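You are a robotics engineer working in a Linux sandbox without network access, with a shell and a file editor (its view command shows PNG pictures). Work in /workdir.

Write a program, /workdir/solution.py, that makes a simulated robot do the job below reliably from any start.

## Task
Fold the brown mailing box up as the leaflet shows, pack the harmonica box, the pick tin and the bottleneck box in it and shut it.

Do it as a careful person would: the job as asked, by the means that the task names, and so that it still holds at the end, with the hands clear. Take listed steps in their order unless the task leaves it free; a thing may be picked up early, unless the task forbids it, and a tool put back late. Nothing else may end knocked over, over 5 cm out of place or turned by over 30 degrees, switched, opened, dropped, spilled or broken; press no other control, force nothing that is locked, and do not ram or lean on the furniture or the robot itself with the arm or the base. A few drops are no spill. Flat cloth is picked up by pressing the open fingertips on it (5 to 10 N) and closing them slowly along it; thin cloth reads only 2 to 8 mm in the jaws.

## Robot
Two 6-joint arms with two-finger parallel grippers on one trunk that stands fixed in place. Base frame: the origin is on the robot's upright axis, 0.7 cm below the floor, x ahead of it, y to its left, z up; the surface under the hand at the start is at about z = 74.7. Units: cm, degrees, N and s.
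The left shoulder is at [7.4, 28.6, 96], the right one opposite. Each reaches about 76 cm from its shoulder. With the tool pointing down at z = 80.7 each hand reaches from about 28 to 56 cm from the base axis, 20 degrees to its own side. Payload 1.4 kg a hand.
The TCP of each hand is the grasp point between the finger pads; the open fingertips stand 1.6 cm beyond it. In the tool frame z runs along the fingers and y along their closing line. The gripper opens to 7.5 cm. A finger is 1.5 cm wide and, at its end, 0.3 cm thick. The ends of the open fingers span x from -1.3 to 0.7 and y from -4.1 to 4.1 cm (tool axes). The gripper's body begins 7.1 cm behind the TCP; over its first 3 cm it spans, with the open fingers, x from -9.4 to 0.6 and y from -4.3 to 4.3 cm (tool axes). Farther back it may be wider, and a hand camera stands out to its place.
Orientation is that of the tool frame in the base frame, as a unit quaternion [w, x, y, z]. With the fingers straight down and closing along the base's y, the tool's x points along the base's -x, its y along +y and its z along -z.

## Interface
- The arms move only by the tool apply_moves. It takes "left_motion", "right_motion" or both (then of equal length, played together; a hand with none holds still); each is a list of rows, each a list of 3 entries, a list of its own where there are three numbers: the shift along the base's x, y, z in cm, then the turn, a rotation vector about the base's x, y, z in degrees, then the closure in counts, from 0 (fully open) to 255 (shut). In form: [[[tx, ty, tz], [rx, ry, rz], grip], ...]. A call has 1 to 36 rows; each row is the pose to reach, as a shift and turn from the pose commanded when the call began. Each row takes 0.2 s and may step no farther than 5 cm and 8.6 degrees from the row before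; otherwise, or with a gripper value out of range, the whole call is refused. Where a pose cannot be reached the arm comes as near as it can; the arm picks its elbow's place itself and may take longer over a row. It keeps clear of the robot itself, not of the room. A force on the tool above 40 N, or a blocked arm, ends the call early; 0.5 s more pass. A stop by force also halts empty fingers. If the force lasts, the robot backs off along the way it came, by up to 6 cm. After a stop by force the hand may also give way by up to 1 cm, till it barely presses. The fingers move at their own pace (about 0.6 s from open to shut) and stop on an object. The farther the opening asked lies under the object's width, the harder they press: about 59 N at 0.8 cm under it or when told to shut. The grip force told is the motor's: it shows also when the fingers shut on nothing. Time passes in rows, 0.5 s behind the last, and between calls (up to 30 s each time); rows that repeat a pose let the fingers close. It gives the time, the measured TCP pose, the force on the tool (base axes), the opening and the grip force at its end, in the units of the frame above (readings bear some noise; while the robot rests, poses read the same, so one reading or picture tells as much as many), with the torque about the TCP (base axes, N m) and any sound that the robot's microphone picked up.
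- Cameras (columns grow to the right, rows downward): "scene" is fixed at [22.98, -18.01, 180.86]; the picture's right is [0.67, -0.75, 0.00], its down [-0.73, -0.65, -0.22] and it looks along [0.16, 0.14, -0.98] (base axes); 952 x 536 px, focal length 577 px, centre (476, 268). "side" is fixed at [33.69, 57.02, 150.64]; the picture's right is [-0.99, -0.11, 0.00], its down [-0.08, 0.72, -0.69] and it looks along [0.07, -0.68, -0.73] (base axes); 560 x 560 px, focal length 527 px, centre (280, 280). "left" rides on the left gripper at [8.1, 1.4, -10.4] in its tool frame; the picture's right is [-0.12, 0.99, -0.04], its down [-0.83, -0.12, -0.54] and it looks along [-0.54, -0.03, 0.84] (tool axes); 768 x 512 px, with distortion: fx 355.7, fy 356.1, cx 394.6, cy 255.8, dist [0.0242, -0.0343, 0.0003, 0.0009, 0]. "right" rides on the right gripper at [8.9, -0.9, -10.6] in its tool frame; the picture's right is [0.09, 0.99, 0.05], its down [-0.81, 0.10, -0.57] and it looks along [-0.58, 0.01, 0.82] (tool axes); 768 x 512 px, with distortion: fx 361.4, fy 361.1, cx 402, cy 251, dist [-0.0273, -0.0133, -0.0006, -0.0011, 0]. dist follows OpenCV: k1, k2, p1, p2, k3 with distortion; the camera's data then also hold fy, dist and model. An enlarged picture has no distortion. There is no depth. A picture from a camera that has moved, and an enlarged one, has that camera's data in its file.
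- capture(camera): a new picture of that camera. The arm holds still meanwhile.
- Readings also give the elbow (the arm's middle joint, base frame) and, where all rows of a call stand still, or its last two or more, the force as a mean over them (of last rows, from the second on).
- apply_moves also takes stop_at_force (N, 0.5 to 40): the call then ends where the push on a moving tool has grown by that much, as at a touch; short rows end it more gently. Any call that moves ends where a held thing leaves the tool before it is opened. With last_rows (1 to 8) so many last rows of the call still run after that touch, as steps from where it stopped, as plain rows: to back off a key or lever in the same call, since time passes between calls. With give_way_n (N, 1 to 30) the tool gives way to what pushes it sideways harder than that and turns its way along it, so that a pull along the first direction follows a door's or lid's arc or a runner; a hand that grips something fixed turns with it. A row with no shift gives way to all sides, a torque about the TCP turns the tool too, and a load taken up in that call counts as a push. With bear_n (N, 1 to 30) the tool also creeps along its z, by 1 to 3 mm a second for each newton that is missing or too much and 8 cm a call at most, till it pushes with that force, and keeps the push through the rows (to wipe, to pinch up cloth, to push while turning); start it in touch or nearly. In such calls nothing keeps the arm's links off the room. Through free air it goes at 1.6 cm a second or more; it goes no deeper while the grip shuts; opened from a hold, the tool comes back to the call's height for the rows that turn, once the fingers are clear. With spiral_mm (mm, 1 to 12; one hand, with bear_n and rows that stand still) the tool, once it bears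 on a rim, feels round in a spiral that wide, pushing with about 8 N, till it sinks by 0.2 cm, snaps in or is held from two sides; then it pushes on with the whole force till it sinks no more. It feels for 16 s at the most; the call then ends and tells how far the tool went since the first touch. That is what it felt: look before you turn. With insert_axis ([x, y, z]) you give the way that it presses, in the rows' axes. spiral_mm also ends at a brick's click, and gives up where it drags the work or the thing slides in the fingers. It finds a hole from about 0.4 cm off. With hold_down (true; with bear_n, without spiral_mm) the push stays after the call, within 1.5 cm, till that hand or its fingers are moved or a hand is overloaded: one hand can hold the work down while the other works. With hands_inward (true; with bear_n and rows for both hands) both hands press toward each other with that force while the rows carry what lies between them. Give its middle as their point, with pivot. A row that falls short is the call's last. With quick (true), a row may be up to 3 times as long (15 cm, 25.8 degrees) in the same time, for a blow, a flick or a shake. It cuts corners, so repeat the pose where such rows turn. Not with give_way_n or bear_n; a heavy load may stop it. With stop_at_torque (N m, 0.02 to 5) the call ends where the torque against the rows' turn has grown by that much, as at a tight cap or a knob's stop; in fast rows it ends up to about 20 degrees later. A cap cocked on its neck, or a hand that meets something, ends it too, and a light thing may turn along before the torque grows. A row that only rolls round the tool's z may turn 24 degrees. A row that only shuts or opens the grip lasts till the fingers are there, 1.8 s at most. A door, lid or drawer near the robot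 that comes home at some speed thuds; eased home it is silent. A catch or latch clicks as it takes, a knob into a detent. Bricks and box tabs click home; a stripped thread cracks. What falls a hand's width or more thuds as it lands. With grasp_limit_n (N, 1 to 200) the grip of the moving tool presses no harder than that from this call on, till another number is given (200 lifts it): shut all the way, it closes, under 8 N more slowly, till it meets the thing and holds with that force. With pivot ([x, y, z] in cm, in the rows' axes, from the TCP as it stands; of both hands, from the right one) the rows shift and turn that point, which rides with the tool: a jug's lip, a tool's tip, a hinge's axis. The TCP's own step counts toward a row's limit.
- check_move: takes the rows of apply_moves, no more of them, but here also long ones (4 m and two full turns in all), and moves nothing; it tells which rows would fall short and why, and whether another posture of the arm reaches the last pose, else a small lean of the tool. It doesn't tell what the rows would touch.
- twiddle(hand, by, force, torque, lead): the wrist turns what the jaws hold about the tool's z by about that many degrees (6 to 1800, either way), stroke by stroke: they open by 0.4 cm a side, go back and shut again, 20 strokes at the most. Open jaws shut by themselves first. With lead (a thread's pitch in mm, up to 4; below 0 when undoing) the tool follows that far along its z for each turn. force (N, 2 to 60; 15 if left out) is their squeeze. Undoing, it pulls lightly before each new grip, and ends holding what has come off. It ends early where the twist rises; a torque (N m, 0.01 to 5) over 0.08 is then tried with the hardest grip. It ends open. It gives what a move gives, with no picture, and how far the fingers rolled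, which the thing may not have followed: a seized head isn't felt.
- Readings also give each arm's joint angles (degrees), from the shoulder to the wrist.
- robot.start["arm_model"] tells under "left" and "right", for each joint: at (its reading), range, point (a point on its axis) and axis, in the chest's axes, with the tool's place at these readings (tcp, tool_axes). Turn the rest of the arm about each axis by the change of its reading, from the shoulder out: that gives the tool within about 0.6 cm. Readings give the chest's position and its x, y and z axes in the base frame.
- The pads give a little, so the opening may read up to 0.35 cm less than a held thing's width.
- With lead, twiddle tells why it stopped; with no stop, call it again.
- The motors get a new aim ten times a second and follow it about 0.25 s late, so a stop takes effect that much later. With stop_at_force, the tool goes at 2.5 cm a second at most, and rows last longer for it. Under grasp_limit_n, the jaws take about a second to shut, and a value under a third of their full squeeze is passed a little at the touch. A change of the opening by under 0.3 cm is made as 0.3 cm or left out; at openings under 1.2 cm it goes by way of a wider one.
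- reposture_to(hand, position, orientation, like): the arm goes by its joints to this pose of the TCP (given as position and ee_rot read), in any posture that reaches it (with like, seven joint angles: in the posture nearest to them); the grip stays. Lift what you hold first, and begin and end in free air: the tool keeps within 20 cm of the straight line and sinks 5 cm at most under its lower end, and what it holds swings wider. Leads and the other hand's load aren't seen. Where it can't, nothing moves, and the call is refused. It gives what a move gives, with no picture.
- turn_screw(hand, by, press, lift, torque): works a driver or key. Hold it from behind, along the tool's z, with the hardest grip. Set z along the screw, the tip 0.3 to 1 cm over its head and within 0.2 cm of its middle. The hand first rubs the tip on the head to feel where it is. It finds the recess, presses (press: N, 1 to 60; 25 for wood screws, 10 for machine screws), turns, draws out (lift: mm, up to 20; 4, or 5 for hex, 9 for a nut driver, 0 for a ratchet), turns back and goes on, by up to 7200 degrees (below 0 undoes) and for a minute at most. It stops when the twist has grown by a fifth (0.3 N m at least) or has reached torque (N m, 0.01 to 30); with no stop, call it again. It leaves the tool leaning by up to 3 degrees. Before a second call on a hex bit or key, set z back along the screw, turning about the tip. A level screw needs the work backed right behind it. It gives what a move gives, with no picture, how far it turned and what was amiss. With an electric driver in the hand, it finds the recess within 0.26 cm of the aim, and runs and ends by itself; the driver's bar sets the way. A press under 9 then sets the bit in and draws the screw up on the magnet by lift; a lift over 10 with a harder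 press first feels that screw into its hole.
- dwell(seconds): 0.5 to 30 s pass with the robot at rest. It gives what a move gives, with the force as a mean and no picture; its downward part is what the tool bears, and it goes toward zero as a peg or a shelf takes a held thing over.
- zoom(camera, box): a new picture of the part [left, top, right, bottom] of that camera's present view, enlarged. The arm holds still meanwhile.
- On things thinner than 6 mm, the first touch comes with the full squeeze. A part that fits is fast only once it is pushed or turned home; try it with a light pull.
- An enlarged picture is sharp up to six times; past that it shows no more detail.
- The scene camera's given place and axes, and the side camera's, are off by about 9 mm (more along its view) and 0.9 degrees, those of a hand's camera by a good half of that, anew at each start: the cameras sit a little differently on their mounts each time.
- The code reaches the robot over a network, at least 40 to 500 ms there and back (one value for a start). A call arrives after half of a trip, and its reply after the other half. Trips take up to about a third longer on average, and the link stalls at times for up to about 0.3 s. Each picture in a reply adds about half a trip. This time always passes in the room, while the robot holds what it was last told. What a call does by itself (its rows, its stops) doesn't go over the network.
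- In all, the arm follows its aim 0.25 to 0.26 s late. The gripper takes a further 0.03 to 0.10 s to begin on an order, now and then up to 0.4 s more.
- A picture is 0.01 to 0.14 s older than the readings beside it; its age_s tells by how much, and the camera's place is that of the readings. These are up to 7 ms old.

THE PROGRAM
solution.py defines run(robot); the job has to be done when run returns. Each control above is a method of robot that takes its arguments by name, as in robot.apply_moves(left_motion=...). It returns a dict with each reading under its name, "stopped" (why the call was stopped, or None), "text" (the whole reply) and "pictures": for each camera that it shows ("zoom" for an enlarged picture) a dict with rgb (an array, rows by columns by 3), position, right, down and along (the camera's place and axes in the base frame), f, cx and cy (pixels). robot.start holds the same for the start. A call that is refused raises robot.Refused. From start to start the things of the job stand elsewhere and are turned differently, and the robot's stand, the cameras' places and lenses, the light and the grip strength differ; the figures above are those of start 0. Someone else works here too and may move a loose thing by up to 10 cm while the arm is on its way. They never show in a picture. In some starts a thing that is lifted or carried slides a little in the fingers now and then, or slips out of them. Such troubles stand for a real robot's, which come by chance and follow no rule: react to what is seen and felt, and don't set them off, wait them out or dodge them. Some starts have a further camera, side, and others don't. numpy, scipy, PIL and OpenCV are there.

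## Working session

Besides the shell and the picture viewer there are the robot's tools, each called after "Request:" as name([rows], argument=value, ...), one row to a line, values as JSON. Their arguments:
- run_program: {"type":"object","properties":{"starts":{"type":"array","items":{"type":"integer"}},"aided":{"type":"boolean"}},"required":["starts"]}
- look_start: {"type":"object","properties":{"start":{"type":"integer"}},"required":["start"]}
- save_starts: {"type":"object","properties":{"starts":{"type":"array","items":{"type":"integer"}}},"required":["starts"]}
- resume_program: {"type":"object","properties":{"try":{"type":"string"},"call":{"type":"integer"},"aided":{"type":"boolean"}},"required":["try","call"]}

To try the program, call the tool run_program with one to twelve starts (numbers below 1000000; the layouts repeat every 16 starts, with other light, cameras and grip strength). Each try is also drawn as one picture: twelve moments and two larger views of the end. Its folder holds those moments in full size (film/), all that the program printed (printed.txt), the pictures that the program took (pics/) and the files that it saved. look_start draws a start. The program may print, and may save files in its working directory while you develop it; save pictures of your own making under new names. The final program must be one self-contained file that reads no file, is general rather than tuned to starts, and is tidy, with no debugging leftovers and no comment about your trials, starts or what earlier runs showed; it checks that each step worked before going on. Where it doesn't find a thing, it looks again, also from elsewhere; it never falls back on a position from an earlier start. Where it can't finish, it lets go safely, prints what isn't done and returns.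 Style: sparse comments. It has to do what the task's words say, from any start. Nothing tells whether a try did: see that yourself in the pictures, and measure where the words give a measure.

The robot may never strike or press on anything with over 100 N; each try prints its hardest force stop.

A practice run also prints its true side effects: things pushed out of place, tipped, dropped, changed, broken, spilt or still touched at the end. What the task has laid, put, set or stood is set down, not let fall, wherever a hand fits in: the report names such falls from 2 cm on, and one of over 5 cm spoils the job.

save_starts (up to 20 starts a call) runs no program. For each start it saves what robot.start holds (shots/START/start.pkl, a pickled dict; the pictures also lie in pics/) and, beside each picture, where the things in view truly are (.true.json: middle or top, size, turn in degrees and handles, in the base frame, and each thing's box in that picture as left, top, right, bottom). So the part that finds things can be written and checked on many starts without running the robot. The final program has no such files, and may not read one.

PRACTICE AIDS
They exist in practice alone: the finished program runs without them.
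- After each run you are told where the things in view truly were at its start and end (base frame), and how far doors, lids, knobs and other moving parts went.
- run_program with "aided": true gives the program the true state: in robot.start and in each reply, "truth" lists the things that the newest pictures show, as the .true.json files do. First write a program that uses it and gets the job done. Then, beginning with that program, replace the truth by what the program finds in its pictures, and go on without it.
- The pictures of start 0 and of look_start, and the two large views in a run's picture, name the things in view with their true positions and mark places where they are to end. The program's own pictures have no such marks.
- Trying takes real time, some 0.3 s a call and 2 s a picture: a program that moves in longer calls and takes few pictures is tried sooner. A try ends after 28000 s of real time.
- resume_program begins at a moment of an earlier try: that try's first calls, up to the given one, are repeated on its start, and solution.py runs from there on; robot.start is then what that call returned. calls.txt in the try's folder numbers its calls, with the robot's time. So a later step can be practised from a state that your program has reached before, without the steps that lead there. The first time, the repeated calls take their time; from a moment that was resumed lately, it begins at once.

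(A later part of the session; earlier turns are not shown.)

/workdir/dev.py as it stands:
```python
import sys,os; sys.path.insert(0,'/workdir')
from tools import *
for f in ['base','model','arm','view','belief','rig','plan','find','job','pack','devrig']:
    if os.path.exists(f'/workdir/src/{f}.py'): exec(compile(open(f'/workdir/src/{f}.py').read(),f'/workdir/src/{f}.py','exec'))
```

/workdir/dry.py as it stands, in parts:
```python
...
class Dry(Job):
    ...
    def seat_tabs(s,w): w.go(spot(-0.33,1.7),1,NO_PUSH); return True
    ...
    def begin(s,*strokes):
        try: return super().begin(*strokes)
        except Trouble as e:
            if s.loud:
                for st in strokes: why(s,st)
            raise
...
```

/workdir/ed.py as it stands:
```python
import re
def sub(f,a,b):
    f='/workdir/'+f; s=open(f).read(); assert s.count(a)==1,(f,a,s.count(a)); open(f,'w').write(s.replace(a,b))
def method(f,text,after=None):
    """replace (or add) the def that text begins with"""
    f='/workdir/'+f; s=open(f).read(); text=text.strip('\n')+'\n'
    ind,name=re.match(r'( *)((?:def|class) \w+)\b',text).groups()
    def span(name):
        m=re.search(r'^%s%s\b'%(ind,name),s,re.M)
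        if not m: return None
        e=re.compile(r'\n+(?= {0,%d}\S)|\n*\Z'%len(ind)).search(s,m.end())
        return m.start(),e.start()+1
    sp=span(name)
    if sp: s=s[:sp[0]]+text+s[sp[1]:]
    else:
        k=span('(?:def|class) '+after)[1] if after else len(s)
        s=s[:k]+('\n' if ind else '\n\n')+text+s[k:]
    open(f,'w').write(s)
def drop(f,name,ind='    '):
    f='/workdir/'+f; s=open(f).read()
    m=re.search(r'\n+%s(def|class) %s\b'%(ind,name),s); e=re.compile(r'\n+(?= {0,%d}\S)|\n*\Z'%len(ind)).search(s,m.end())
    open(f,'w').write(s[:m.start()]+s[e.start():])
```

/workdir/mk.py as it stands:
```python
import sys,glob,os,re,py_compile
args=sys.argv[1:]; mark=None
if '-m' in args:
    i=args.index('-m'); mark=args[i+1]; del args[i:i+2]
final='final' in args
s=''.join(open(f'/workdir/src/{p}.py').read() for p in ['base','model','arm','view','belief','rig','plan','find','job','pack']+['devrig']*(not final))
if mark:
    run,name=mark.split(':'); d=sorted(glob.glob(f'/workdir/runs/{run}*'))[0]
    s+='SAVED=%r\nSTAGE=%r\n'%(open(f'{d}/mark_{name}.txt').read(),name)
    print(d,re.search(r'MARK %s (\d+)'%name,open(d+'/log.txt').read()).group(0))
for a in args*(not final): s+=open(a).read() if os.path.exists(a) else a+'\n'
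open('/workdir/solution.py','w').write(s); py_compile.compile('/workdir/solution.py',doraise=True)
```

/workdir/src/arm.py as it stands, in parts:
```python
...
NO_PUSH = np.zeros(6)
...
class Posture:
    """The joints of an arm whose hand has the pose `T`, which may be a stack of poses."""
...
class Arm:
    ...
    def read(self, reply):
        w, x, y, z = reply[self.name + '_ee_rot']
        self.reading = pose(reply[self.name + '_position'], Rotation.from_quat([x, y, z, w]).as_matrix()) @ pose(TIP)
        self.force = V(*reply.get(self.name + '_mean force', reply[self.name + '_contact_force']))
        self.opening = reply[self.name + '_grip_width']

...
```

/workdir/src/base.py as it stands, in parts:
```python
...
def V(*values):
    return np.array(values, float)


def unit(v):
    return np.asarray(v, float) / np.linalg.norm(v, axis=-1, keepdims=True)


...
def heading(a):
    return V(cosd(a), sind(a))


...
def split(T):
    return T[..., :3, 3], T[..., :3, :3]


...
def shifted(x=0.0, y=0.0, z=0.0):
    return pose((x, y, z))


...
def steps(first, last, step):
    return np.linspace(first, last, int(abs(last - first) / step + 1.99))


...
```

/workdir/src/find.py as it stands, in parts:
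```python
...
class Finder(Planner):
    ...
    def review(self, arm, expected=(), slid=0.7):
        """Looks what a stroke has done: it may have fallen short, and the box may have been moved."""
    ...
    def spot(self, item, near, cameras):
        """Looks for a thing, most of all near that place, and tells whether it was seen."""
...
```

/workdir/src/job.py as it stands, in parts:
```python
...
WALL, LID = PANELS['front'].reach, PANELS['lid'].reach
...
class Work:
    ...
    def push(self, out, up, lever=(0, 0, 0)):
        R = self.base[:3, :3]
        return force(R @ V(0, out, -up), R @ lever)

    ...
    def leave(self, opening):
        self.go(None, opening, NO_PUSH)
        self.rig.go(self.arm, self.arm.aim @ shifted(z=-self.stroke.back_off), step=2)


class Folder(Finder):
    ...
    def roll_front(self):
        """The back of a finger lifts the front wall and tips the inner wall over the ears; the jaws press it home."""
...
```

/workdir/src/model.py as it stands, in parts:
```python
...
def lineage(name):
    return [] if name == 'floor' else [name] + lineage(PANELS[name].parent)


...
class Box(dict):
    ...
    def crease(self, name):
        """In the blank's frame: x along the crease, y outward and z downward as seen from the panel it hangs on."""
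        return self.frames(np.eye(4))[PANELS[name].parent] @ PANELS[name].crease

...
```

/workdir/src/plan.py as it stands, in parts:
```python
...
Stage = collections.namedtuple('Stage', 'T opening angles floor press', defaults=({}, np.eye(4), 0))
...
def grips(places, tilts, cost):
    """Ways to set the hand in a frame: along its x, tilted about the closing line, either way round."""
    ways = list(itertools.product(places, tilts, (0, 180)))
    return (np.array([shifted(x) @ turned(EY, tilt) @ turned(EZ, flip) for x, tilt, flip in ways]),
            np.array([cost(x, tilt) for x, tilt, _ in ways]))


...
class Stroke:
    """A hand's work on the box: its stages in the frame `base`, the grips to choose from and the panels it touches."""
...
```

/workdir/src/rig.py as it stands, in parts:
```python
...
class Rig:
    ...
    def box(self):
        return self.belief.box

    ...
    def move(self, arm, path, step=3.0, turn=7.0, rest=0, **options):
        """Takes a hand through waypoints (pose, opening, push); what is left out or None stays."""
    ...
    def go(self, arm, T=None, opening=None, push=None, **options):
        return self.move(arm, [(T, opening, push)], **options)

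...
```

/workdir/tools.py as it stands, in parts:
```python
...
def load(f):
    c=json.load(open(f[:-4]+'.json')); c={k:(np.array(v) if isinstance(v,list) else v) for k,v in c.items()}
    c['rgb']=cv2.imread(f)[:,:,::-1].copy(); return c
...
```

```bash
cd /workdir && for s in 4 14 5 13; do echo == $s; grep -n roll_front runs/081_start$s/long.txt | sed -E 's/^[0-9]+://; s/\] [a-z_]+( [^:]*)?: /] /; s/ERR\([^)]*\) //' | cut -c1-100 | sed -n 4,22p; grep -E 'overbend S|FE[+-]: ' runs/081_start$s/log.txt | cut -c1-100; done
```

```text
== 4
[225]  | R[-1.3 -22.0 5.8] F[-0 0 2] w0.0
[226]  | R[-0.2 -19.5 3.1] F[-1 -1 2] w0.0
[227] S-=78 S+=78 FE-=89 FE+=89 F=87 T=6 I=5 | R[0.0 -9.1 9.5] F[-3 -5 -0] w0.0
[228] FE-=105 FE+=105 F=93 T=12 I=10 | R[-0.0 -8.3 8.9] F[-1 -3 1] w1.4
[229] FE-=108 FE+=108 T=16 I=12 | R[-0.0 -8.6 8.7] F[1 -4 4] w2.9
[230] FE+=110 T=27 | R[-0.0 -8.8 8.1] F[-0 -4 4] w4.2
[231] FE-=104 FE+=106 T=39 | R[-0.0 -9.1 7.6] F[-1 -1 5] w5.4
[232] S-=79 FE-=108 FE+=108 T=52 | R[0.1 -9.1 6.9] F[-0 1 7] w5.8
[233] S-=81 S+=81 FE-=110 FE+=109 T=59 I=16 | R[0.1 -9.1 6.4] F[-2 -1 8] w6.1
[234] S-=83 S+=83 T=62 I=19 | R[0.1 -8.6 5.9] F[-2 -2 11] w5.1
[235] S-=87 S+=87 T=71 I=23 | R[0.1 -8.1 5.4] F[-0 -0 13] w4.0
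[236] FE-=95 FE+=93 I=17 | R[0.0 -7.7 5.9] F[2 2 6] w2.6
[237] S-=90 S+=90 T=93 I=21 | R[-0.0 -8.0 4.6] F[0 -1 8] w3.2
[238] FE-=92 FE+=92 F=89 T=96 | R[0.0 -7.9 4.6] F[1 1 6] w2.7
[239] I=33 | R[0.2 -7.6 3.5] F[-0 -0 7] w3.2
[240] FE+=90 I=44 | R[0.2 -8.0 3.5] F[1 1 4] w2.5
[241] I=50 | R[0.3 -7.6 1.9] F[-3 -3 6] w3.2
[242] S-=88 T=74 I=106 | R[0.2 -8.7 1.8] F[3 3 3] w0.8
[243]  | R[0.2 -8.3 1.7] F[3 4 25] w0.8
   set overbend S- 0.37 left
[79] overbend S-: ERR(-0.7 -0.3 +0.2 -0) S-=82
[137] overbend S+: ERR(-1.0 -0.3 +0.3 -0) S+=84 BE+=-1
[155] fold_ear FE+: ERR(-1.0 -0.2 +0.3 -0) FE+=78
[173] fold_ear FE-: ERR(-1.0 -0.2 +0.2 -0) FE-=78
== 14
[222]  | L[1.4 -22.2 5.2] F[-0 0 -0] w0.0
[223]  | L[-0.2 -19.5 2.9] F[-0 0 2] w0.0
[224] S-=78 S+=78 FE-=89 FE+=89 F=86 T=6 I=6 | L[-0.0 -9.2 9.3] F[3 -2 -1] w0.0
[225] FE-=104 FE+=103 F=93 T=12 I=10 | L[-0.0 -8.1 9.0] F[-3 -3 2] w1.4
[226] FE-=108 FE+=107 T=16 I=13 | L[0.0 -8.2 8.7] F[5 -5 4] w2.9
[227] T=32 | L[-0.0 -8.1 8.1] F[-5 0 4] w4.2
[228] FE-=103 FE+=102 T=41 | L[0.0 -8.9 7.5] F[0 -0 5] w5.5
[229] S+=79 FE-=106 FE+=106 T=50 | L[-0.1 -8.9 6.8] F[1 -1 7] w5.9
[230] S-=82 S+=82 T=57 I=19 | L[-0.0 -8.7 6.1] F[2 -0 11] w5.9
[231] T=53 I=36 | L[-0.0 -8.3 5.6] F[5 -2 11] w5.2
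[232] S-=85 S+=86 T=54 I=45 | L[-0.1 -8.0 5.1] F[1 1 12] w4.0
[233] FE-=95 FE+=94 T=59 I=39 | L[-0.0 -7.7 5.4] F[2 -1 4] w2.6
[234] T=64 I=57 | L[-0.1 -7.8 4.3] F[1 -1 8] w3.2
[235] FE-=93 FE+=93 T=66 | L[-0.2 -8.0 4.4] F[-3 1 4] w2.7
[236] S-=89 S+=89 T=84 | L[-0.1 -7.6 2.7] F[2 1 5] w3.2
[237] FE-=90 FE+=90 T=90 I=61 | L[-0.1 -8.0 2.5] F[-1 -0 4] w2.6
[238] T=88 I=64 | L[-0.0 -7.7 1.4] F[-0 1 5] w3.2
[239] F=90 T=73 I=107 | L[-0.0 -8.7 1.4] F[-2 1 0] w0.8
[240]  | L[0.2 -8.6 1.2] F[1 0 25] w0.8
[72] overbend S-: ERR(-0.3 +0.1 +0.4 -1) S-=84 FE-=-5 BE-=-5
[112] overbend S+: S+=81
[128] fold_ear FE+: FE+=78
[155] fold_ear FE-: ERR(-0.5 +0.2 +0.3 -0) FE-=77
== 5
[251]  | R[-2.2 -22.6 4.8] F[0 1 1] w0.0
[252]  | R[-1.6 -19.6 2.3] F[-1 -2 3] w0.0
[253] S-=77 S+=79 FE-=88 FE+=88 F=85 T=6 I=5 | R[-1.5 -9.4 9.4] F[-4 -7 -0] w0.0
[254] FE-=101 FE+=103 F=93 T=12 I=10 | R[-1.5 -8.2 8.8] F[-3 -5 2] w1.4
[255] FE-=106 FE+=109 T=15 I=13 | R[-1.5 -8.5 8.6] F[-1 -4 4] w2.9
[256] FE+=111 T=23 | R[-1.6 -8.7 8.1] F[-1 -3 4] w4.2
[257] FE-=105 FE+=108 T=30 | R[-1.6 -9.4 7.5] F[-2 -2 6] w5.4
[258] T=43 | R[-1.5 -9.5 6.8] F[1 -0 6] w5.8
[259] S-=79 FE-=109 T=53 | R[-1.6 -9.2 6.2] F[-3 -5 10] w5.8
[260] S-=82 S+=82 FE-=110 FE+=110 T=61 I=15 | R[-1.6 -8.8 5.7] F[-1 -1 10] w5.1
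[261] S-=83 S+=84 T=66 | R[-1.5 -8.3 5.4] F[-1 -2 12] w3.9
[262] FE-=98 FE+=98 F=90 T=62 I=10 | R[-1.6 -7.9 6.0] F[-3 -4 6] w2.6
[263] I=28 | R[-1.6 -7.9 5.2] F[-2 -5 10] w3.2
[264] FE-=96 FE+=96 F=89 T=66 I=26 | R[-1.6 -7.8 5.4] F[1 2 5] w2.6
[265] FE-=98 I=30 | R[-1.6 -7.9 5.0] F[-1 -3 11] w3.2
[266] FE-=96 FE+=95 T=67 I=28 | R[-1.6 -7.8 5.2] F[2 2 6] w2.6
[267] FE+=97 I=34 | R[-1.6 -7.8 4.8] F[-1 -3 10] w3.2
[268] T=69 | R[-1.6 -7.8 4.9] F[-0 -2 7] w2.7
[269] S-=89 S+=89 FE-=93 FE+=93 T=86 I=41 | R[-1.6 -7.8 3.6] F[2 1 6] w3.2
[77] overbend S-: ERR(+0.3 -1.1 +0.4 -1) S-=80
[116] overbend S+: ERR(+0.3 -1.2 +0.3 -1) S+=83 BE+=-1
[145] fold_ear FE+: ERR(-0.0 -1.0 +0.3 -2) FE+=79
[174] fold_ear FE-: ERR(-0.3 -1.1 +0.4 -1) FE-=77
== 13
[218]  | L[-0.1 -19.3 3.2] F[2 -1 3] w0.0
[219] S-=78 S+=77 FE-=89 FE+=89 F=87 T=6 I=5 | L[-0.2 -9.2 9.4] F[4 -5 -1] w0.0
[220] FE-=105 FE+=104 F=93 T=13 I=10 | L[-0.2 -8.1 9.0] F[4 -6 1] w1.4
[221] FE-=108 FE+=108 T=19 I=13 | L[-0.2 -8.2 8.6] F[1 -4 3] w2.9
[222] T=32 | L[-0.1 -8.2 8.0] F[0 -2 4] w4.2
[223] FE-=104 FE+=104 T=43 | L[-0.2 -8.7 7.5] F[-1 -0 5] w5.4
[224] S-=80 S+=80 FE-=107 FE+=107 T=53 | L[-0.2 -8.6 6.9] F[-2 2 7] w5.8
[225] S-=81 S+=81 I=24 | L[-0.2 -8.5 6.1] F[1 0 11] w5.8
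[226] T=48 I=42 | L[-0.3 -8.2 5.6] F[1 1 13] w5.1
[227] S-=84 S+=84 I=47 | L[-0.3 -7.7 5.3] F[5 -3 17] w3.9
[228] FE-=94 FE+=94 | L[-0.2 -7.7 5.6] F[2 -1 6] w2.6
[229] T=53 I=68 | L[-0.2 -7.7 4.5] F[-0 -1 8] w3.2
[230] I=72 | L[-0.3 -7.9 4.5] F[-2 2 5] w2.7
[231] I=86 | L[-0.4 -7.5 3.0] F[0 -0 5] w3.2
[233] FE-=91 FE+=91 I=98 | L[-0.4 -7.9 2.9] F[-3 1 4] w2.5
[233]  | L[-0.4 -7.9 2.9] F[-3 1 4] w2.5
[234] T=50 I=100 | L[0.0 -7.9 0.9] F[1 1 2] w3.2
[235] F=90 T=58 I=122 | L[0.5 -8.9 0.7] F[-2 2 -1] w0.8
[236]  | L[0.8 -8.8 0.3] F[-0 2 27] w0.8
[72] overbend S+: ERR(+0.1 +0.5 +0.4 -0) S+=81
[124] overbend S-: S-=84
[140] fold_ear FE+: ERR(+0.2 +0.6 +0.3 +0) FE+=78
[154] fold_ear FE-: ERR(+0.1 +0.6 +0.3 +1) FE-=78
```

```bash
cd /workdir && ./ll 081_start5 269 300 90; echo; ./ll 081_start4 242 252 90; grep click runs/081_start{4,14}/log.txt runs/080*/log.txt | cut -c1-120;  ./ll 081_start14 239 250 90; echo; grep -n roll_front runs/080_start7/long.txt | sed -E 's/^[0-9]+://; s/\] [a-z_]+( [^:]*)?: /] /; s/ERR\([^)]*\) //' | cut -c1-100 | sed -n 5,28p
```

```text
[269] S-=89 S+=89 FE-=93 FE+=93 T=86 I=41 | R[-1.6 -7.8 3.6] F[2 1 6] w3.2
[270] FE-=90 FE+=90 T=91 I=69 | R[-1.5 -8.5 3.4] F[-0 -1 13] w1.4
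[271] T=89 I=63 | R[-1.3 -8.4 3.0] F[-1 -1 2] w2.0
[272] T=88 I=61 | R[-1.3 -8.1 2.8] F[1 -0 5] w2.4
[273] I=65 | R[-1.4 -7.7 1.0] F[-1 -1 3] w3.2
[274] F=90 T=72 I=109 | R[-1.4 -8.4 1.1] F[-0 -2 0] w0.8
[275]  | L[1.4 5.8 2.6] F[-1 0 -1] w0.0 | R[-1.4 -8.4 1.1] F[-1 -1 -1] w0.8
[276]  | L[1.4 5.7 2.6] F[-1 0 -1] w2.0 | R[-1.4 -8.4 1.1] F[-1 -1 -0] w0.8
[277]  | L[1.4 7.3 7.4] F[-0 0 -4] w2.0 | R[-1.4 -8.4 1.1] F[-1 -0 -0] w0.8
[278]  | L[1.4 7.4 7.3] F[1 -1 -1] w2.0 | R[-1.4 -8.4 1.1] F[-1 -1 -0] w0.8
[279] T=70 | L[1.4 7.4 7.3] F[0 -0 -1] w2.0 | R[-1.4 -8.4 1.1] F[0 0 0] w2.8
[280]  | L[1.4 7.4 7.3] F[0 1 -0] w2.0 | R[-2.4 -8.6 5.5] F[0 -0 -1] w2.8
[284]  | L[1.2 7.1 7.3] F[1 -1 -0] w2.0 | R[-1.4 -22.4 4.7] F[0 0 4] w0.0
[290]  | L[1.5 6.9 7.0] F[4 0 1] w0.6 | R[-1.4 -22.4 4.6] F[-0 0 0] w0.0
[291]  | R[-1.4 -22.4 4.6] F[-0 -0 2] w0.0
[292]  | R[-0.1 -19.9 2.1] F[-2 -2 4] w0.0
[293]  | R[0.3 -8.1 9.9] F[-2 -3 1] w0.0
[294]  | R[-0.2 -6.6 9.2] F[-3 -5 -0] w1.4
[295]  | R[-0.5 -7.5 8.0] F[-0 -0 1] w2.9
[296]  | R[-0.8 -8.4 7.1] F[0 -2 0] w4.3
[297]  | R[-1.3 -10.0 5.9] F[3 2 -1] w5.5
[298]  | R[-1.3 -10.6 5.0] F[-2 -2 0] w5.8
[299]  | R[-1.3 -10.9 3.8] F[-0 -2 0] w6.1
[300]  | R[-1.3 -10.8 2.8] F[1 3 -1] w5.1

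[242] S-=88 T=74 I=106 | R[0.2 -8.7 1.8] F[3 3 3] w0.8
[243]  | R[0.2 -8.3 1.7] F[3 4 25] w0.8
[244] T=77 I=104 | R[0.2 -8.3 1.7] F[3 4 25] w0.9
[245] T=80 I=100 | R[0.2 -8.4 1.7] F[2 3 25] w0.9
[246]  | R[0.3 -8.7 1.9] F[3 3 -2] w0.9
[247]  | R[-0.0 -9.0 2.2] F[1 0 -2] w2.0
[248]  | R[0.0 -8.9 2.3] F[2 2 -1] w2.5
[249]  | R[-1.3 -8.7 6.2] F[0 0 -2] w2.5
runs/081_start4/log.txt:   !! [245] roll_front heard: click, click
runs/081_start14/log.txt:   !! [243] roll_front heard: click, click
runs/080_start7/log.txt:   !! [257] roll_front heard: click, click
[239] F=90 T=73 I=107 | L[-0.0 -8.7 1.4] F[-2 1 0] w0.8
[240]  | L[0.2 -8.6 1.2] F[1 0 25] w0.8
[241]  | L[0.1 -8.6 1.3] F[-2 1 25] w0.9
[242] T=79 I=102 | L[0.1 -8.6 1.3] F[-1 1 24] w0.9
[243] T=80 I=100 | L[0.1 -8.6 1.3] F[-1 1 24] w0.9
[244]  | L[-0.1 -8.8 1.4] F[-5 1 -2] w0.9
[245]  | L[0.3 -8.8 2.2] F[-6 2 -2] w2.0
[246]  | L[0.2 -8.9 2.2] F[-1 1 -1] w2.5
[247]  | L[1.2 -8.8 6.3] F[-3 1 -2] w2.5

[239]  | L[1.4 -19.7 2.8] F[2 -1 1] w0.0
[240] S-=80 S+=76 FE-=89 FE+=88 F=86 T=6 I=5 | L[1.5 -9.1 9.3] F[2 -1 -0] w0.0
[241] FE-=104 FE+=100 F=92 T=13 I=11 | L[1.5 -8.0 9.0] F[4 -5 2] w1.4
[242] FE-=110 FE+=104 T=17 I=13 | L[1.6 -8.2 8.7] F[1 -3 2] w2.9
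[243] FE-=113 T=28 | L[1.6 -8.3 8.1] F[-2 -0 4] w4.2
[244] FE-=107 FE+=103 T=38 | L[1.6 -9.0 7.4] F[0 -1 5] w5.4
[245] S+=78 FE+=107 T=51 | L[1.5 -9.1 6.6] F[1 1 9] w5.8
[246] S+=80 T=55 I=17 | L[1.5 -8.9 6.2] F[2 -0 10] w5.8
[247] T=52 I=31 | L[1.5 -8.5 5.7] F[1 -1 13] w5.1
[248] S-=86 S+=86 FE-=103 FE+=106 T=58 I=40 | L[1.5 -8.1 5.0] F[1 0 14] w3.9
[249] FE-=91 FE+=92 F=88 T=63 I=37 | L[1.6 -7.8 5.2] F[3 -2 6] w2.7
[250] S-=88 S+=88 FE-=93 F=90 T=78 I=53 | L[1.5 -7.7 3.5] F[-0 0 5] w3.2
[251] T=86 | L[1.4 -8.0 3.4] F[0 -0 4] w2.5
[252] FE-=90 FE+=90 F=88 T=88 I=63 | L[1.3 -7.6 1.4] F[-3 2 2] w3.2
[253] F=90 T=73 I=108 | L[1.3 -8.7 1.4] F[-1 1 1] w0.8
[254]  | L[1.5 -8.8 1.4] F[1 0 26] w0.8
[255]  | L[1.4 -8.8 1.4] F[-1 1 25] w0.9
[256] T=78 I=102 | L[1.4 -8.8 1.3] F[-1 1 25] w0.9
[257] T=80 I=100 | L[1.4 -8.8 0.8] F[-1 1 22] w0.9
[258]  | L[1.3 -8.8 1.0] F[-6 4 -6] w0.9
[259]  | L[1.6 -8.9 2.4] F[-0 0 -1] w2.0
[260]  | L[1.6 -8.9 2.4] F[-1 0 -1] w2.5
[261]  | L[2.3 -9.0 6.3] F[-1 0 -2] w2.5
```

```bash
cd /workdir && cp -r src old/src_082 && cat > tmp/e1.py <<'EOF'
from ed import *
method('job','''    def roll_front(self):
        """The back of a finger lifts the front wall and tips the inner wall over the ears; the jaws press it home."""
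        def lifting(front):
            tilt, bite = min(front / 2 - 55, 0), np.interp(front, [50, 90], [2.0, 1.5])
            out, up = 10.65 * heading(front) - bite * heading(max(front, 104 + tilt))
            return Stage(spot(out + 0.2, up, tilt), 0, {'front': front})

        def rolling(angle):
            out, up = V(-0.3, WALL + 0.1) + np.interp(angle, [125, 180], [3.9, 1.2]) * heading(angle)
            opening = np.interp(angle, [95, 150], [0, 0.9]) - out
            T = spot(out, up, np.interp(angle, [90, 150], [-10, 0])) @ shifted(y=opening / 2)
            return Stage(T, opening, dict(front=90, top=angle - 90))
        rise = [lifting(a) for a in steps(self.box['front'], 90, 12)]
        start = rise[0]._replace(T=shifted(y=1.4) @ rise[0].T)
        shut = Stage(spot(-0.33, 0.8), 1, dict(front=90, top=90, inner=90))
        work = self.begin(Stroke(self.box.crease('front'), [start] + rise[1::2] + [rolling(a) for a in steps(100, 180, 25)] + [shut],
                                 grips((-1.5, 0, 1.5), range(-30, 31, 10), lambda x, t: abs(x) / 20 + abs(t) / 100),
                                 lineage('inner'), 4, ['floor']))
        work.go(start.T)
        work.move([(s.T, 0, work.push(*2 * heading(s.angles['front'] + 90))) for s in rise], step=1.2)
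        for angle in steps(105, 180, 12):
            work.go(*rolling(angle)[:2], work.push(*np.interp(angle, [130, 180], [5, 16]) * heading(np.interp(angle, [90, 150, 180], [200, 270, 282]))), step=1.2)
        self.locked = any(self.seat_tabs(work) for _ in range(2))
        work.leave(2.5)
        self.review(work.arm, dict.fromkeys(lineage('inner') + lineage('front ear+') + lineage('front ear-'), 89), 0.5)
''')
method('job','''    def seat_tabs(self, work):
        """Squeezes the double wall at its foot, then bears down on it with an easing grip till the tabs click."""
        for opening in (2.6, 2.9, 3.2, 3.5, 3.5):
            if work.height > 1.8:
                work.go(spot(0.7 - opening / 2, work.height), None, work.push(0, -3))
                work.go(spot(0.7 - opening / 2, max(work.height - 1.2, 2)), opening, work.push(0, -10), step=0.8)
        work.go(spot(-0.33, 1.3), 0, work.push(0, -2), step=0.4, rest=6, grasp_limit_n=55)
        clicks = self.clicks
        if 0.55 < work.arm.opening < 1.15:
            work.go(spot(-0.33, work.height), 0, work.push(0, -28), rest=3)
            for squeeze in (24, 20, 17, 14):
                if self.clicks == clicks and work.height > 0.7:
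                    work.go(rest=4, grasp_limit_n=squeeze)
            work.go(None, 0, NO_PUSH)
        work.move([(None, 2), (spot(-0.33, 2.5),)])
        return self.clicks > clicks
''')
EOF
./py tmp/e1.py; python3 mk.py -m 081_start3:fold_ears "UNTIL='fold_front'"
```

```text
/workdir/runs/081_start3 MARK fold_ears 241Traceback (most recent call last):
  File "/workdir/tmp/e1.py", line 2, in <module>
    method('job','''    def roll_front(self):
    ~~~~~~^^^^^^^^^^^^^^^^^^^^^^^^^^^^^^^^^^^
            """The back of a finger lifts the front wall and tips the inner wall over the ears; the jaws press it home."""
            ^^^^^^^^^^^^^^^^^^^^^^^^^^^^^^^^^^^^^^^^^^^^^^^^^^^^^^^^^^^^^^^^^^^^^^^^^^^^^^^^^^^^^^^^^^^^^^^^^^^^^^^^^^^^^^
    ...<22 lines>...
            self.review(work.arm, dict.fromkeys(lineage('inner') + lineage('front ear+') + lineage('front ear-'), 89), 0.5)
            ^^^^^^^^^^^^^^^^^^^^^^^^^^^^^^^^^^^^^^^^^^^^^^^^^^^^^^^^^^^^^^^^^^^^^^^^^^^^^^^^^^^^^^^^^^^^^^^^^^^^^^^^^^^^^^^
    ''')
    ^^^^
  File "/workdir/ed.py", line 6, in method
    f='/workdir/'+f; s=open(f).read(); text=text.strip('\n')+'\n'
                       ~~~~^^^
FileNotFoundError: [Errno 2] No such file or directory: '/workdir/job'
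```

```bash
cd /workdir && cat ed.py; sed -i "s#f='/workdir/'+f;#f='/workdir/'+(f if '.' in f else 'src/'+f+'.py');#" ed.py; ./py tmp/e1.py; python3 mk.py -m 081_start3:fold_ears "UNTIL='fold_front'"
```

```text
import re
def sub(f,a,b):
    f='/workdir/'+f; s=open(f).read(); assert s.count(a)==1,(f,a,s.count(a)); open(f,'w').write(s.replace(a,b))
def method(f,text,after=None):
    """replace (or add) the def that text begins with"""
    f='/workdir/'+f; s=open(f).read(); text=text.strip('\n')+'\n'
    ind,name=re.match(r'( *)((?:def|class) \w+)\b',text).groups()
    def span(name):
        m=re.search(r'^%s%s\b'%(ind,name),s,re.M)
        if not m: return None
        e=re.compile(r'\n+(?= {0,%d}\S)|\n*\Z'%len(ind)).search(s,m.end())
        return m.start(),e.start()+1
    sp=span(name)
    if sp: s=s[:sp[0]]+text+s[sp[1]:]
    else:
        k=span('(?:def|class) '+after)[1] if after else len(s)
        s=s[:k]+('\n' if ind else '\n\n')+text+s[k:]
    open(f,'w').write(s)
def drop(f,name,ind='    '):
    f='/workdir/'+f; s=open(f).read()
    m=re.search(r'\n+%s(def|class) %s\b'%(ind,name),s); e=re.compile(r'\n+(?= {0,%d}\S)|\n*\Z'%len(ind)).search(s,m.end())
    open(f,'w').write(s[:m.start()]+s[e.start():])
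/workdir/runs/081_start3 MARK fold_ears 241
```

Request:
resume_program(try="081_start3", call=241, aided=true)

```text
start 3: the program ran to its end; ended at 685 s after 151 calls; force stops 0; side effects: none; picture: runs/082_start3/film.png
truly, at the start (base frame, cm): brown mailing box middle [27.4, 21.3, 73.4], turned -179.0 degrees; harmonica box middle [50.4, -8.1, 75.3], turned 7.0 degrees; brown mailing box inside top [27.4, 21.1, 73.6], turned -179.0 degrees; pick tin middle [50.8, 0.4, 75.4], turned 170.0 degrees; bottleneck box middle [52.4, 7.9, 75.6], turned 130.0 degrees; brown mailing box left front ear middle [38.4, 33.2, 73.4], turned to -0.0 degrees (shut 90.0, open 0.0); teal band t-shirt middle [27.7, -44.7, 76.4], its own corners (two of the hem, then the upper outer ends) [[19.8, -45.3, 73.4], [27.0, -44.3, 73.4], [32.8, -54.4, 73.4], [22.0, -37.1, 73.4]], the middle of its top edge [36.1, -46.7, 73.8], 20% lying open; brown mailing box left side middle [38.6, 21.4, 73.4], turned to 0.0 degrees (shut 90.0, open 0.0); brown mailing box front wall middle [27.2, 33.0, 73.4], turned to -0.0 degrees (shut 90.0, open 0.0); brown mailing box wall top middle [27.2, 35.9, 73.4], turned to -0.0 degrees (shut 90.0, open 0.0); brown mailing box inner wall middle [27.1, 38.7, 73.4], turned to 0.0 degrees (shut 90.0, open 0.0); brown mailing box left back ear middle [38.7, 9.7, 73.4], turned to 0.0 degrees (shut 90.0, open 0.0); brown mailing box back wall middle [27.5, 9.5, 73.4], turned to -0.0 degrees (shut 90.0, open 0.0); brown mailing box right front ear middle [16.0, 32.9, 73.4], turned to -0.0 degrees (shut 90.0, open 0.0); brown mailing box right side middle [16.1, 21.1, 73.4], turned to 0.0 degrees (shut 90.0, open 0.0); folded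 teal t-shirt middle [53.8, -47.1, 76.2]
truly, at the end (base frame, cm): brown mailing box middle [35.0, 10.0, 73.4], turned 169.0 degrees; harmonica box middle [50.7, -8.8, 75.3], turned 1.0 degrees; brown mailing box inside top [34.9, 9.8, 73.6], turned 169.0 degrees; pick tin middle [52.0, -0.5, 75.4], turned 164.0 degrees; bottleneck box middle [54.3, 6.8, 75.6], turned 124.0 degrees; teal band t-shirt middle [27.7, -44.7, 76.4], its own corners (two of the hem, then the upper outer ends) [[19.8, -45.3, 73.4], [27.0, -44.3, 73.4], [32.8, -54.4, 73.4], [22.0, -37.1, 73.4]], the middle of its top edge [36.1, -46.7, 73.8], 20% lying open; brown mailing box lid flap middle [28.3, -23.0, 73.4], turned to 0.0 degrees (shut 90.0, open 0.0); folded teal t-shirt middle [53.8, -47.1, 76.2]; brown mailing box right front ear middle [31.0, 19.8, 76.0], turned to 89.6 degrees (shut 90.0, open 0.0); folded teal t-shirt middle [53.6, -46.3, 74.2]
truly, parts that move: brown mailing box left front ear turns from 90 (shut) to 0 (open) degrees: -0 at the start, -11.7 to 131.2 on the way, 89.6 at the end; brown mailing box left side turns from 90 (shut) to 0 (open) degrees: 0 at the start, 0 to 140.2 on the way, 88.8 at the end; brown mailing box front wall turns from 90 (shut) to 0 (open) degrees: -0 at the start, -0 to 94.3 on the way, 89.5 at the end; brown mailing box wall top turns from 90 (shut) to 0 (open) degrees: -0 at the start, -0 to 95 on the way, 79.5 at the end; brown mailing box inner wall turns from 90 (shut) to 0 (open) degrees: 0 at the start, 0 to 108.3 on the way, 99.6 at the end; brown mailing box left back ear turns from 90 (shut) to 0 (open) degrees: 0 at the start, -11.6 to 151.7 on the way, 89.6 at the end; brown mailing box back wall turns from 90 (shut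) to 0 (open) degrees: -0 at the start, -2.6 to 1.1 on the way, -0 at the end; brown mailing box right front ear turns from 90 (shut) to 0 (open) degrees: -0 at the start, -0.3 to 131.1 on the way, 89.6 at the end
Not done: roll the front wall, fold up the back wall, fold the wings and the flap, pack the three things, shut the lid (the tabs have not clicked).
```

```bash
cd /workdir && ./lg 082 130 | head -20; ./ll 082 276 312 90
```

```text
runs/082_start3
cameras scene side
[258] lift_front: S-=80 F=25
[269] carry 34,9,-190: box 34.6 9.8 170 S-=84 F=22
   !! [307] roll_front left hand  row 10 (row 10: the arm would meet the robot's body; short by 0.3 cm and 1.0 degrees)
   MISHAP roll_front the left hand was stopped
[317] roll_front: S-=88 S+=88 F=90(25) T=75 I=104
   [320] roll_front ['left'] 0.00
[324] roll_front: F=90(26)
   !! [341] roll_front left hand  row 8 (row 8: the arm would meet the robot's body; short by 0.3 cm and 0.0 degrees)
   MISHAP roll_front the left hand was stopped
[351] roll_front: F=90(30) T=78 I=101
   [354] roll_front ['left'] 0.40
[358] roll_front: F=90(31)
   !! [371] roll_front heard: click, click
[389] roll_front: 
TROUBLE roll_front Trouble('the tabs have not clicked')
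[276]  | L[0.0 -19.7 3.0] F[-1 -1 1] w0.0
[277] S-=79 S+=76 FE-=88 FE+=88 F=85 T=6 I=6 | L[0.1 -9.3 9.1] F[2 -2 -2] w0.0
[278] FE-=105 FE+=102 F=93 T=11 I=9 | L[0.1 -8.3 8.9] F[1 -4 0] w1.5
[279] FE-=109 FE+=106 T=15 I=12 | L[0.1 -8.3 8.7] F[1 -3 3] w2.3
[280] FE-=112 T=22 | L[0.1 -8.1 8.4] F[1 -3 5] w3.0
[281] FE-=108 FE+=105 T=39 | L[0.1 -7.7 7.6] F[-0 -1 6] w3.4
[282] S+=79 FE-=107 FE+=108 T=53 | L[0.1 -7.7 6.8] F[-3 1 8] w3.4
[283] S-=83 S+=83 T=64 | L[0.2 -7.7 6.1] F[0 1 10] w3.4
[284] S-=89 S+=89 FE-=89 FE+=91 F=78 T=91 I=12 | L[0.2 -8.5 5.5] F[-1 1 10] w2.9
[285] FE+=89 T=94 | L[0.0 -8.8 5.4] F[1 4 17] w2.5
[286]  | L[0.2 -8.6 5.4] F[-2 0 4] w2.5
[287]  | L[0.2 -8.5 5.4] F[2 -0 22] w2.5
[288]  | L[0.2 -8.5 5.5] F[3 -1 1] w2.5
[289] I=12 | L[0.1 -8.6 5.3] F[3 -1 24] w2.9
[290]  | L[0.2 -8.5 5.4] F[3 -2 6] w2.9
[291] T=90 I=18 | L[0.2 -8.6 5.2] F[1 -0 19] w3.2
[292]  | L[0.2 -8.6 5.3] F[2 -1 7] w3.2
[293] T=86 I=24 | L[0.1 -8.7 5.1] F[1 -0 20] w3.4
[294] T=88 I=20 | L[0.2 -8.7 5.3] F[0 -1 5] w3.5
[295] T=83 I=31 | L[0.2 -8.6 5.1] F[5 -2 17] w3.4
[296] FE+=91 F=90 T=80 I=86 | L[0.2 -8.7 4.2] F[8 -1 31] w1.1
[297]  | L[0.4 -8.7 4.1] F[-3 1 26] w1.1
[298]  | L[0.4 -8.7 4.1] F[-2 -0 26] w1.1
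[299]  | L[0.4 -8.7 4.1] F[-2 0 26] w1.1
[300]  | L[0.4 -8.7 4.1] F[-2 -0 26] w1.1
[301] T=82 I=83 | L[0.4 -8.7 4.1] F[-2 -1 26] w1.1
[302]  | L[0.2 -8.7 4.4] F[4 -1 2] w1.1
[303] I=75 | L[-0.4 -8.5 3.2] F[5 0 4] w1.9
[304] T=78 I=77 | L[-0.3 -8.3 3.3] F[-2 -1 1] w2.0
[305] T=83 I=80 | L[1.1 -8.3 1.1] F[-0 0 3] w2.6
[306] T=72 I=108 | L[1.1 -8.8 1.0] F[1 0 0] w0.9
[307]  | L[1.3 -8.9 0.7] F[-1 1 25] w0.9
[308]  | L[1.1 -8.8 1.0] F[-3 1 1] w0.9
[309] I=105 | L[0.4 -8.7 1.0] F[0 0 1] w2.9
[310]  | L[1.3 -8.6 5.7] F[-4 -1 -2] w2.9
[311]  | L[1.3 -8.6 5.7] F[-2 0 -1] w2.9 | R[-0.0 6.4 0.5] F[2 3 4] w0.0
[312]  | L[1.3 -8.6 5.7] F[-1 -0 -0] w2.9 | R[-0.1 6.4 0.6] F[1 1 1] w2.0
```

```bash
cd /workdir && ./lg 081_start1 130 | sed -n 5,22p; grep -E 'stand_up|break_crease' runs/081_start1/long.txt | sed -E 's/\] ([a-z]{2})[a-z_]+( [^:]*)?: /] \1 /; s/ERR\([^)]*\) //' | cut -c1-100 | head -34; grep '!!' runs/081_start5/log.txt | cut -c1-200 | head -3
```

```text
   [35] spot harm sc+si [59.6  6.8 74.6] err [-0.4 -0.2  0.5] -2 
   [37] spot bott sc+si [51.3 -9.3 74.6] err [-0.9  0.   0.5] +0 
[51] bc S-: box 26.3 15.4 173 S-=14
[68] stand_up S-: S-=65
[80] carry 38,6,163: box 38.1 5.8 164 
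[95] overbend S-: S-=82
[108] bc S+: S+=12
[124] stand_up S+: 
[139] stand_up S+: 
   [154] stand_up S+ ['scene', 'side', 'left'] 0.00
[154] stand_up S+: box 41.1 3.1 156 ERR(-3.4 +2.5 +0.5 +6) S+=13(54)
   [156] overbend S+ ['left'] 0.00
[160] overbend S+: S+=13(74)
   MISHAP overbend S+ the box has moved
[164] overbend S+: S+=13(78)
[181] FE+: S+=13(78) FE+=0(85)
   [185] carry 38,6,157 ['right'] 0.49
[195] carry 38,6,157: S+=13(79) FE+=0(84)
[39] br  | R[-11.1 6.5 2.0] F[4 8 0] w7.3
[41] br  | R[-11.0 6.1 1.9] F[2 3 -0] w7.3
[42] br  | R[-10.9 6.0 2.0] F[-2 -1 -0] w7.3
[43] br  | R[-10.7 6.5 -0.2] F[1 -1 25] w7.3
[44] br  | R[-10.7 6.4 -0.2] F[-3 -6 24] w6.3
[45] br S-=37 | R[-10.6 6.2 1.5] F[-3 -2 23] w4.9
[46] br box 26.3 15.4 173 S-=14 | R[-10.8 6.4 2.7] F[-3 -8 -2] w7.5
[47] br  | R[-9.4 6.7 3.6] F[-0 2 -0] w7.5
[52] st 
[53] st  | L[-10.9 -0.1 4.2] F[5 -3 2] w7.0
[55] st  | L[-11.1 0.1 3.8] F[0 -0 1] w7.0
[56] st  | L[-10.8 -0.1 3.6] F[-3 1 -1] w7.0
[57] st  | L[-10.5 -0.0 -0.1] F[1 -0 5] w5.0
[58] st S-=64 | L[-9.7 0.3 3.1] F[-3 1 14] w0.8
[59] st S-=72 | L[-9.2 0.1 3.4] F[-1 2 10] w0.6
[60] st box 26.8 15.5 172 S-=124 | L[-6.9 0.1 3.1] F[0 1 5] w0.2
[61] st S-=91 | L[-8.9 -0.0 3.8] F[4 -2 2] w0.2
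[62] st S-=68 | L[-9.1 -0.1 3.2] F[1 -1 -1] w3.9
[63] st S-=65 | L[-9.4 0.0 3.4] F[0 0 -1] w3.9
[64] st  | L[-9.3 -0.1 6.6] F[2 -1 -0] w3.9
[96] br 
[97] br  | R[10.9 0.6 2.1] F[-1 -1 0] w7.5
[99] br  | R[10.9 0.2 1.8] F[1 7 2] w7.5
[100] br  | R[11.2 0.3 0.0] F[-0 -1 24] w7.5
[101] br  | R[11.4 0.5 -0.1] F[0 -2 25] w6.0
[102] br S+=36 | R[11.0 0.4 1.6] F[3 1 24] w4.7
[103] br S+=12 | R[11.8 0.3 2.6] F[2 0 2] w7.4
[104] br  | R[10.2 0.8 2.8] F[3 3 -0] w7.5
[109] st 
[110] st  | L[10.8 -4.0 4.1] F[-1 -1 2] w7.0
[112] st  | L[11.0 -3.9 3.8] F[0 -0 1] w7.0
[113] st S+=8 | L[11.8 -4.3 0.1] F[-0 -1 10] w5.0
[114] st S+=11 | L[10.7 -4.6 0.9] F[2 -0 0] w0.0
[115] st  | L[9.3 -4.3 1.6] F[-0 0 -2] w0.0
   !! [274] roll_front stopped in row 2 (left hand): the force on the tool passed its limit at 40 N 
```

```bash
cd /workdir && ./ll 081_start3 42 76 90; grep -c 'break_crease' runs/081*/log.txt; grep -h 'break_crease' runs/08[01]*/log.txt | sed -E 's/\[[0-9]+\] break_crease //; s/box [^A-Z]*//' | grep -v '^ ' | cut -c1-50 | paste - - | column -t -s$'\t'
```

```text
[43]  | L[-10.7 0.5 2.2] F[1 -1 2] w7.4
[45]  | L[-10.8 0.2 1.8] F[-0 0 1] w7.4
[46]  | L[-10.7 0.3 0.1] F[1 2 24] w7.3
[47]  | L[-11.1 0.5 0.0] F[4 -2 23] w6.2
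[48]  | L[-9.6 0.6 1.3] F[-1 -1 22] w4.1
[49]  | L[-11.0 0.5 2.7] F[-0 -1 -3] w7.5
[50]  | L[-9.4 0.5 3.3] F[-4 1 -3] w7.5
[55]  | L[-10.6 0.1 2.2] F[1 -0 2] w7.5
[57]  | L[-10.8 0.1 1.9] F[2 -1 0] w7.5
[58]  | L[-10.9 0.2 1.9] F[1 -0 1] w7.5
[59]  | L[-10.7 0.3 0.1] F[3 -1 24] w7.5
[60]  | L[-11.2 0.4 0.1] F[-1 0 24] w6.2
[61]  | L[-9.7 0.5 1.3] F[0 -1 24] w4.0
[62]  | L[-11.0 0.4 2.7] F[2 1 5] w7.5
[63]  | L[-9.5 0.4 3.2] F[-1 0 -2] w7.5
[68]  | L[-11.0 4.1 2.2] F[-0 0 2] w7.5
[70]  | L[-10.9 3.9 2.0] F[-1 0 0] w7.5
[71]  | L[-10.8 4.0 0.1] F[5 -2 25] w7.5
[72]  | L[-11.2 4.0 0.1] F[4 0 24] w6.5
[73] S-=17 | L[-10.2 4.4 1.5] F[-4 -1 19] w4.3
[74]  | L[-11.2 4.2 2.7] F[-0 -1 1] w7.5
[75]  | L[-9.6 3.8 3.5] F[-3 0 -2] w7.5
runs/081_start0/log.txt:2
runs/081_start1/log.txt:2
runs/081_start13/log.txt:2
runs/081_start14/log.txt:6
runs/081_start3/log.txt:4
runs/081_start4/log.txt:5
runs/081_start5/log.txt:2
runs/081_start9/log.txt:4bash: column: command not found
```

```bash
cd /workdir && cat > tmp/bc.py <<'EOF'
from u import *
import glob,pickle,re
for d in sorted(glob.glob('runs/07[5-9]*')+glob.glob('runs/08[01]*')):
    try: L=open(d+'/long.txt').read().split('\n')
    except: continue
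    ms=[];f=open(d+'/moves.pkl','rb')
    while 1:
        try: ms.append(pickle.load(f))
        except EOFError: break
    for i,m in enumerate(ms):
        if m['tag'].startswith('break') and len(m['rows'])<=3 and 3<m['rows'][-1][1]<4.5 and m['rows'][-1][2].any() and i+1<len(ms):
            n=ms[i+1]; line=[l for l in L if l.startswith('[%d]'%n['n'])][0]
            P=Posture(m['side'],m['read']); R=m['read'][:3,:3]; W=m['rows'][-1][0][:3,:3]
            inward=-unit((n['rows'][-1][0][:3,2]-W[:,2])*[1,1,0]); s=np.sign(R[:,1]@inward)
            print(d[5:],m['tag'][13:],'w %.1f>%.1f'%(m['w'],n['w']),re.findall(re.escape(m['tag'][13:])+r'=(\d+)',line),'leanerr %.1f'%(-s*np.degrees(R[2,1]-W[2,1])),'tilt %.0f'%np.degrees(np.arcsin(R[2,0])),'q',P.q[3:].round(),'r%.0f'%P.stretch)
EOF
./py tmp/bc.py
```

```text
080_start7 S- w 6.1>4.2 ['12'] leanerr 0.3 tilt -2 q [48.  2. 78.] r43
080_start7 S+ w 6.6>4.2 ['14'] leanerr 0.6 tilt 14 q [ 14.  14. -63.] r19
080_start7 FL w 5.8>4.0 ['41'] leanerr 0.3 tilt -1 q [37. -3. 12.] r39
080_start7 W+ w 5.4>3.2 [] leanerr 0.3 tilt -8 q [ 16.  -6. -58.] r27
080_start7 W+ w 5.3>3.9 ['40'] leanerr 0.3 tilt -9 q [ 16.  -6. -58.] r27
080_start7 W- w 5.1>3.9 ['38'] leanerr 0.2 tilt -8 q [ 58.  -8. -71.] r48
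081_start0 S- w 6.0>4.0 ['15'] leanerr 0.5 tilt 1 q [61. -0. 75.] r47
081_start0 S+ w 6.4>4.1 ['17'] leanerr 0.6 tilt 12 q [ 21.  11. -73.] r23
081_start1 S- w 6.3>4.9 ['37'] leanerr 0.4 tilt -6 q [ 56.  -4. -32.] r49
081_start1 S+ w 6.0>4.7 ['36'] leanerr 0.7 tilt -6 q [ 39.   2. -12.] r43
081_start13 S+ w 6.1>4.2 ['15'] leanerr 0.8 tilt -2 q [ 22.  -2. -86.] r26
081_start13 S- w 6.1>4.4 ['16'] leanerr 0.6 tilt -6 q [60.  6. 65.] r48
081_start14 S- w 5.6>4.2 ['14'] leanerr 0.4 tilt -2 q [60.  1. 95.] r48
081_start14 S+ w 6.0>4.1 ['13'] leanerr 0.4 tilt -0 q [ 22.   2. -54.] r28
081_start14 FL w 5.9>4.4 ['42'] leanerr 0.2 tilt -1 q [38. -1.  2.] r39
081_start14 W- w 5.4>3.2 ['17'] leanerr -0.2 tilt -3 q [53.  2. 98.] r45
081_start14 W+ w 5.7>3.9 ['36'] leanerr 0.7 tilt -2 q [ 15.   3. 108.] r22
081_start3 S- w 6.2>4.1 [] leanerr 0.6 tilt 7 q [37. -5. 59.] r35
081_start3 S- w 6.2>4.0 [] leanerr 0.8 tilt 7 q [37. -5. 60.] r36
081_start3 S- w 6.5>4.3 ['17'] leanerr 0.8 tilt 0 q [36.  1. 59.] r36
081_start3 S+ w 6.5>5.1 ['41'] leanerr 0.7 tilt 6 q [ 14.   6. -84.] r22
081_start4 S- w 6.0>4.7 ['36'] leanerr 0.4 tilt -1 q [23. -2. 52.] r31
081_start4 S+ w 6.2>4.1 ['16'] leanerr 0.1 tilt 5 q [  56.    5. -105.] r48
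081_start4 FL w 5.6>4.0 ['40'] leanerr -0.1 tilt -1 q [43.  1.  4.] r42
081_start4 W- w 5.3>4.0 ['38'] leanerr 0.3 tilt 0 q [14. -1. 74.] r23
081_start4 W+ w 5.3>3.9 ['37'] leanerr 0.1 tilt 1 q [54. -1. 81.] r46
081_start5 S- w 6.2>4.3 ['17'] leanerr 0.3 tilt 4 q [29. -6. 37.] r33
081_start5 S+ w 6.2>4.6 ['37'] leanerr 0.3 tilt -2 q [59.  3. 63.] r48
081_start9 S- w 6.5>4.5 ['17'] leanerr 0.4 tilt 0 q [62.  2. 58.] r48
081_start9 S+ w 6.3>5.7 ['42'] leanerr 1.2 tilt -6 q [34.  2. 28.] r38
```

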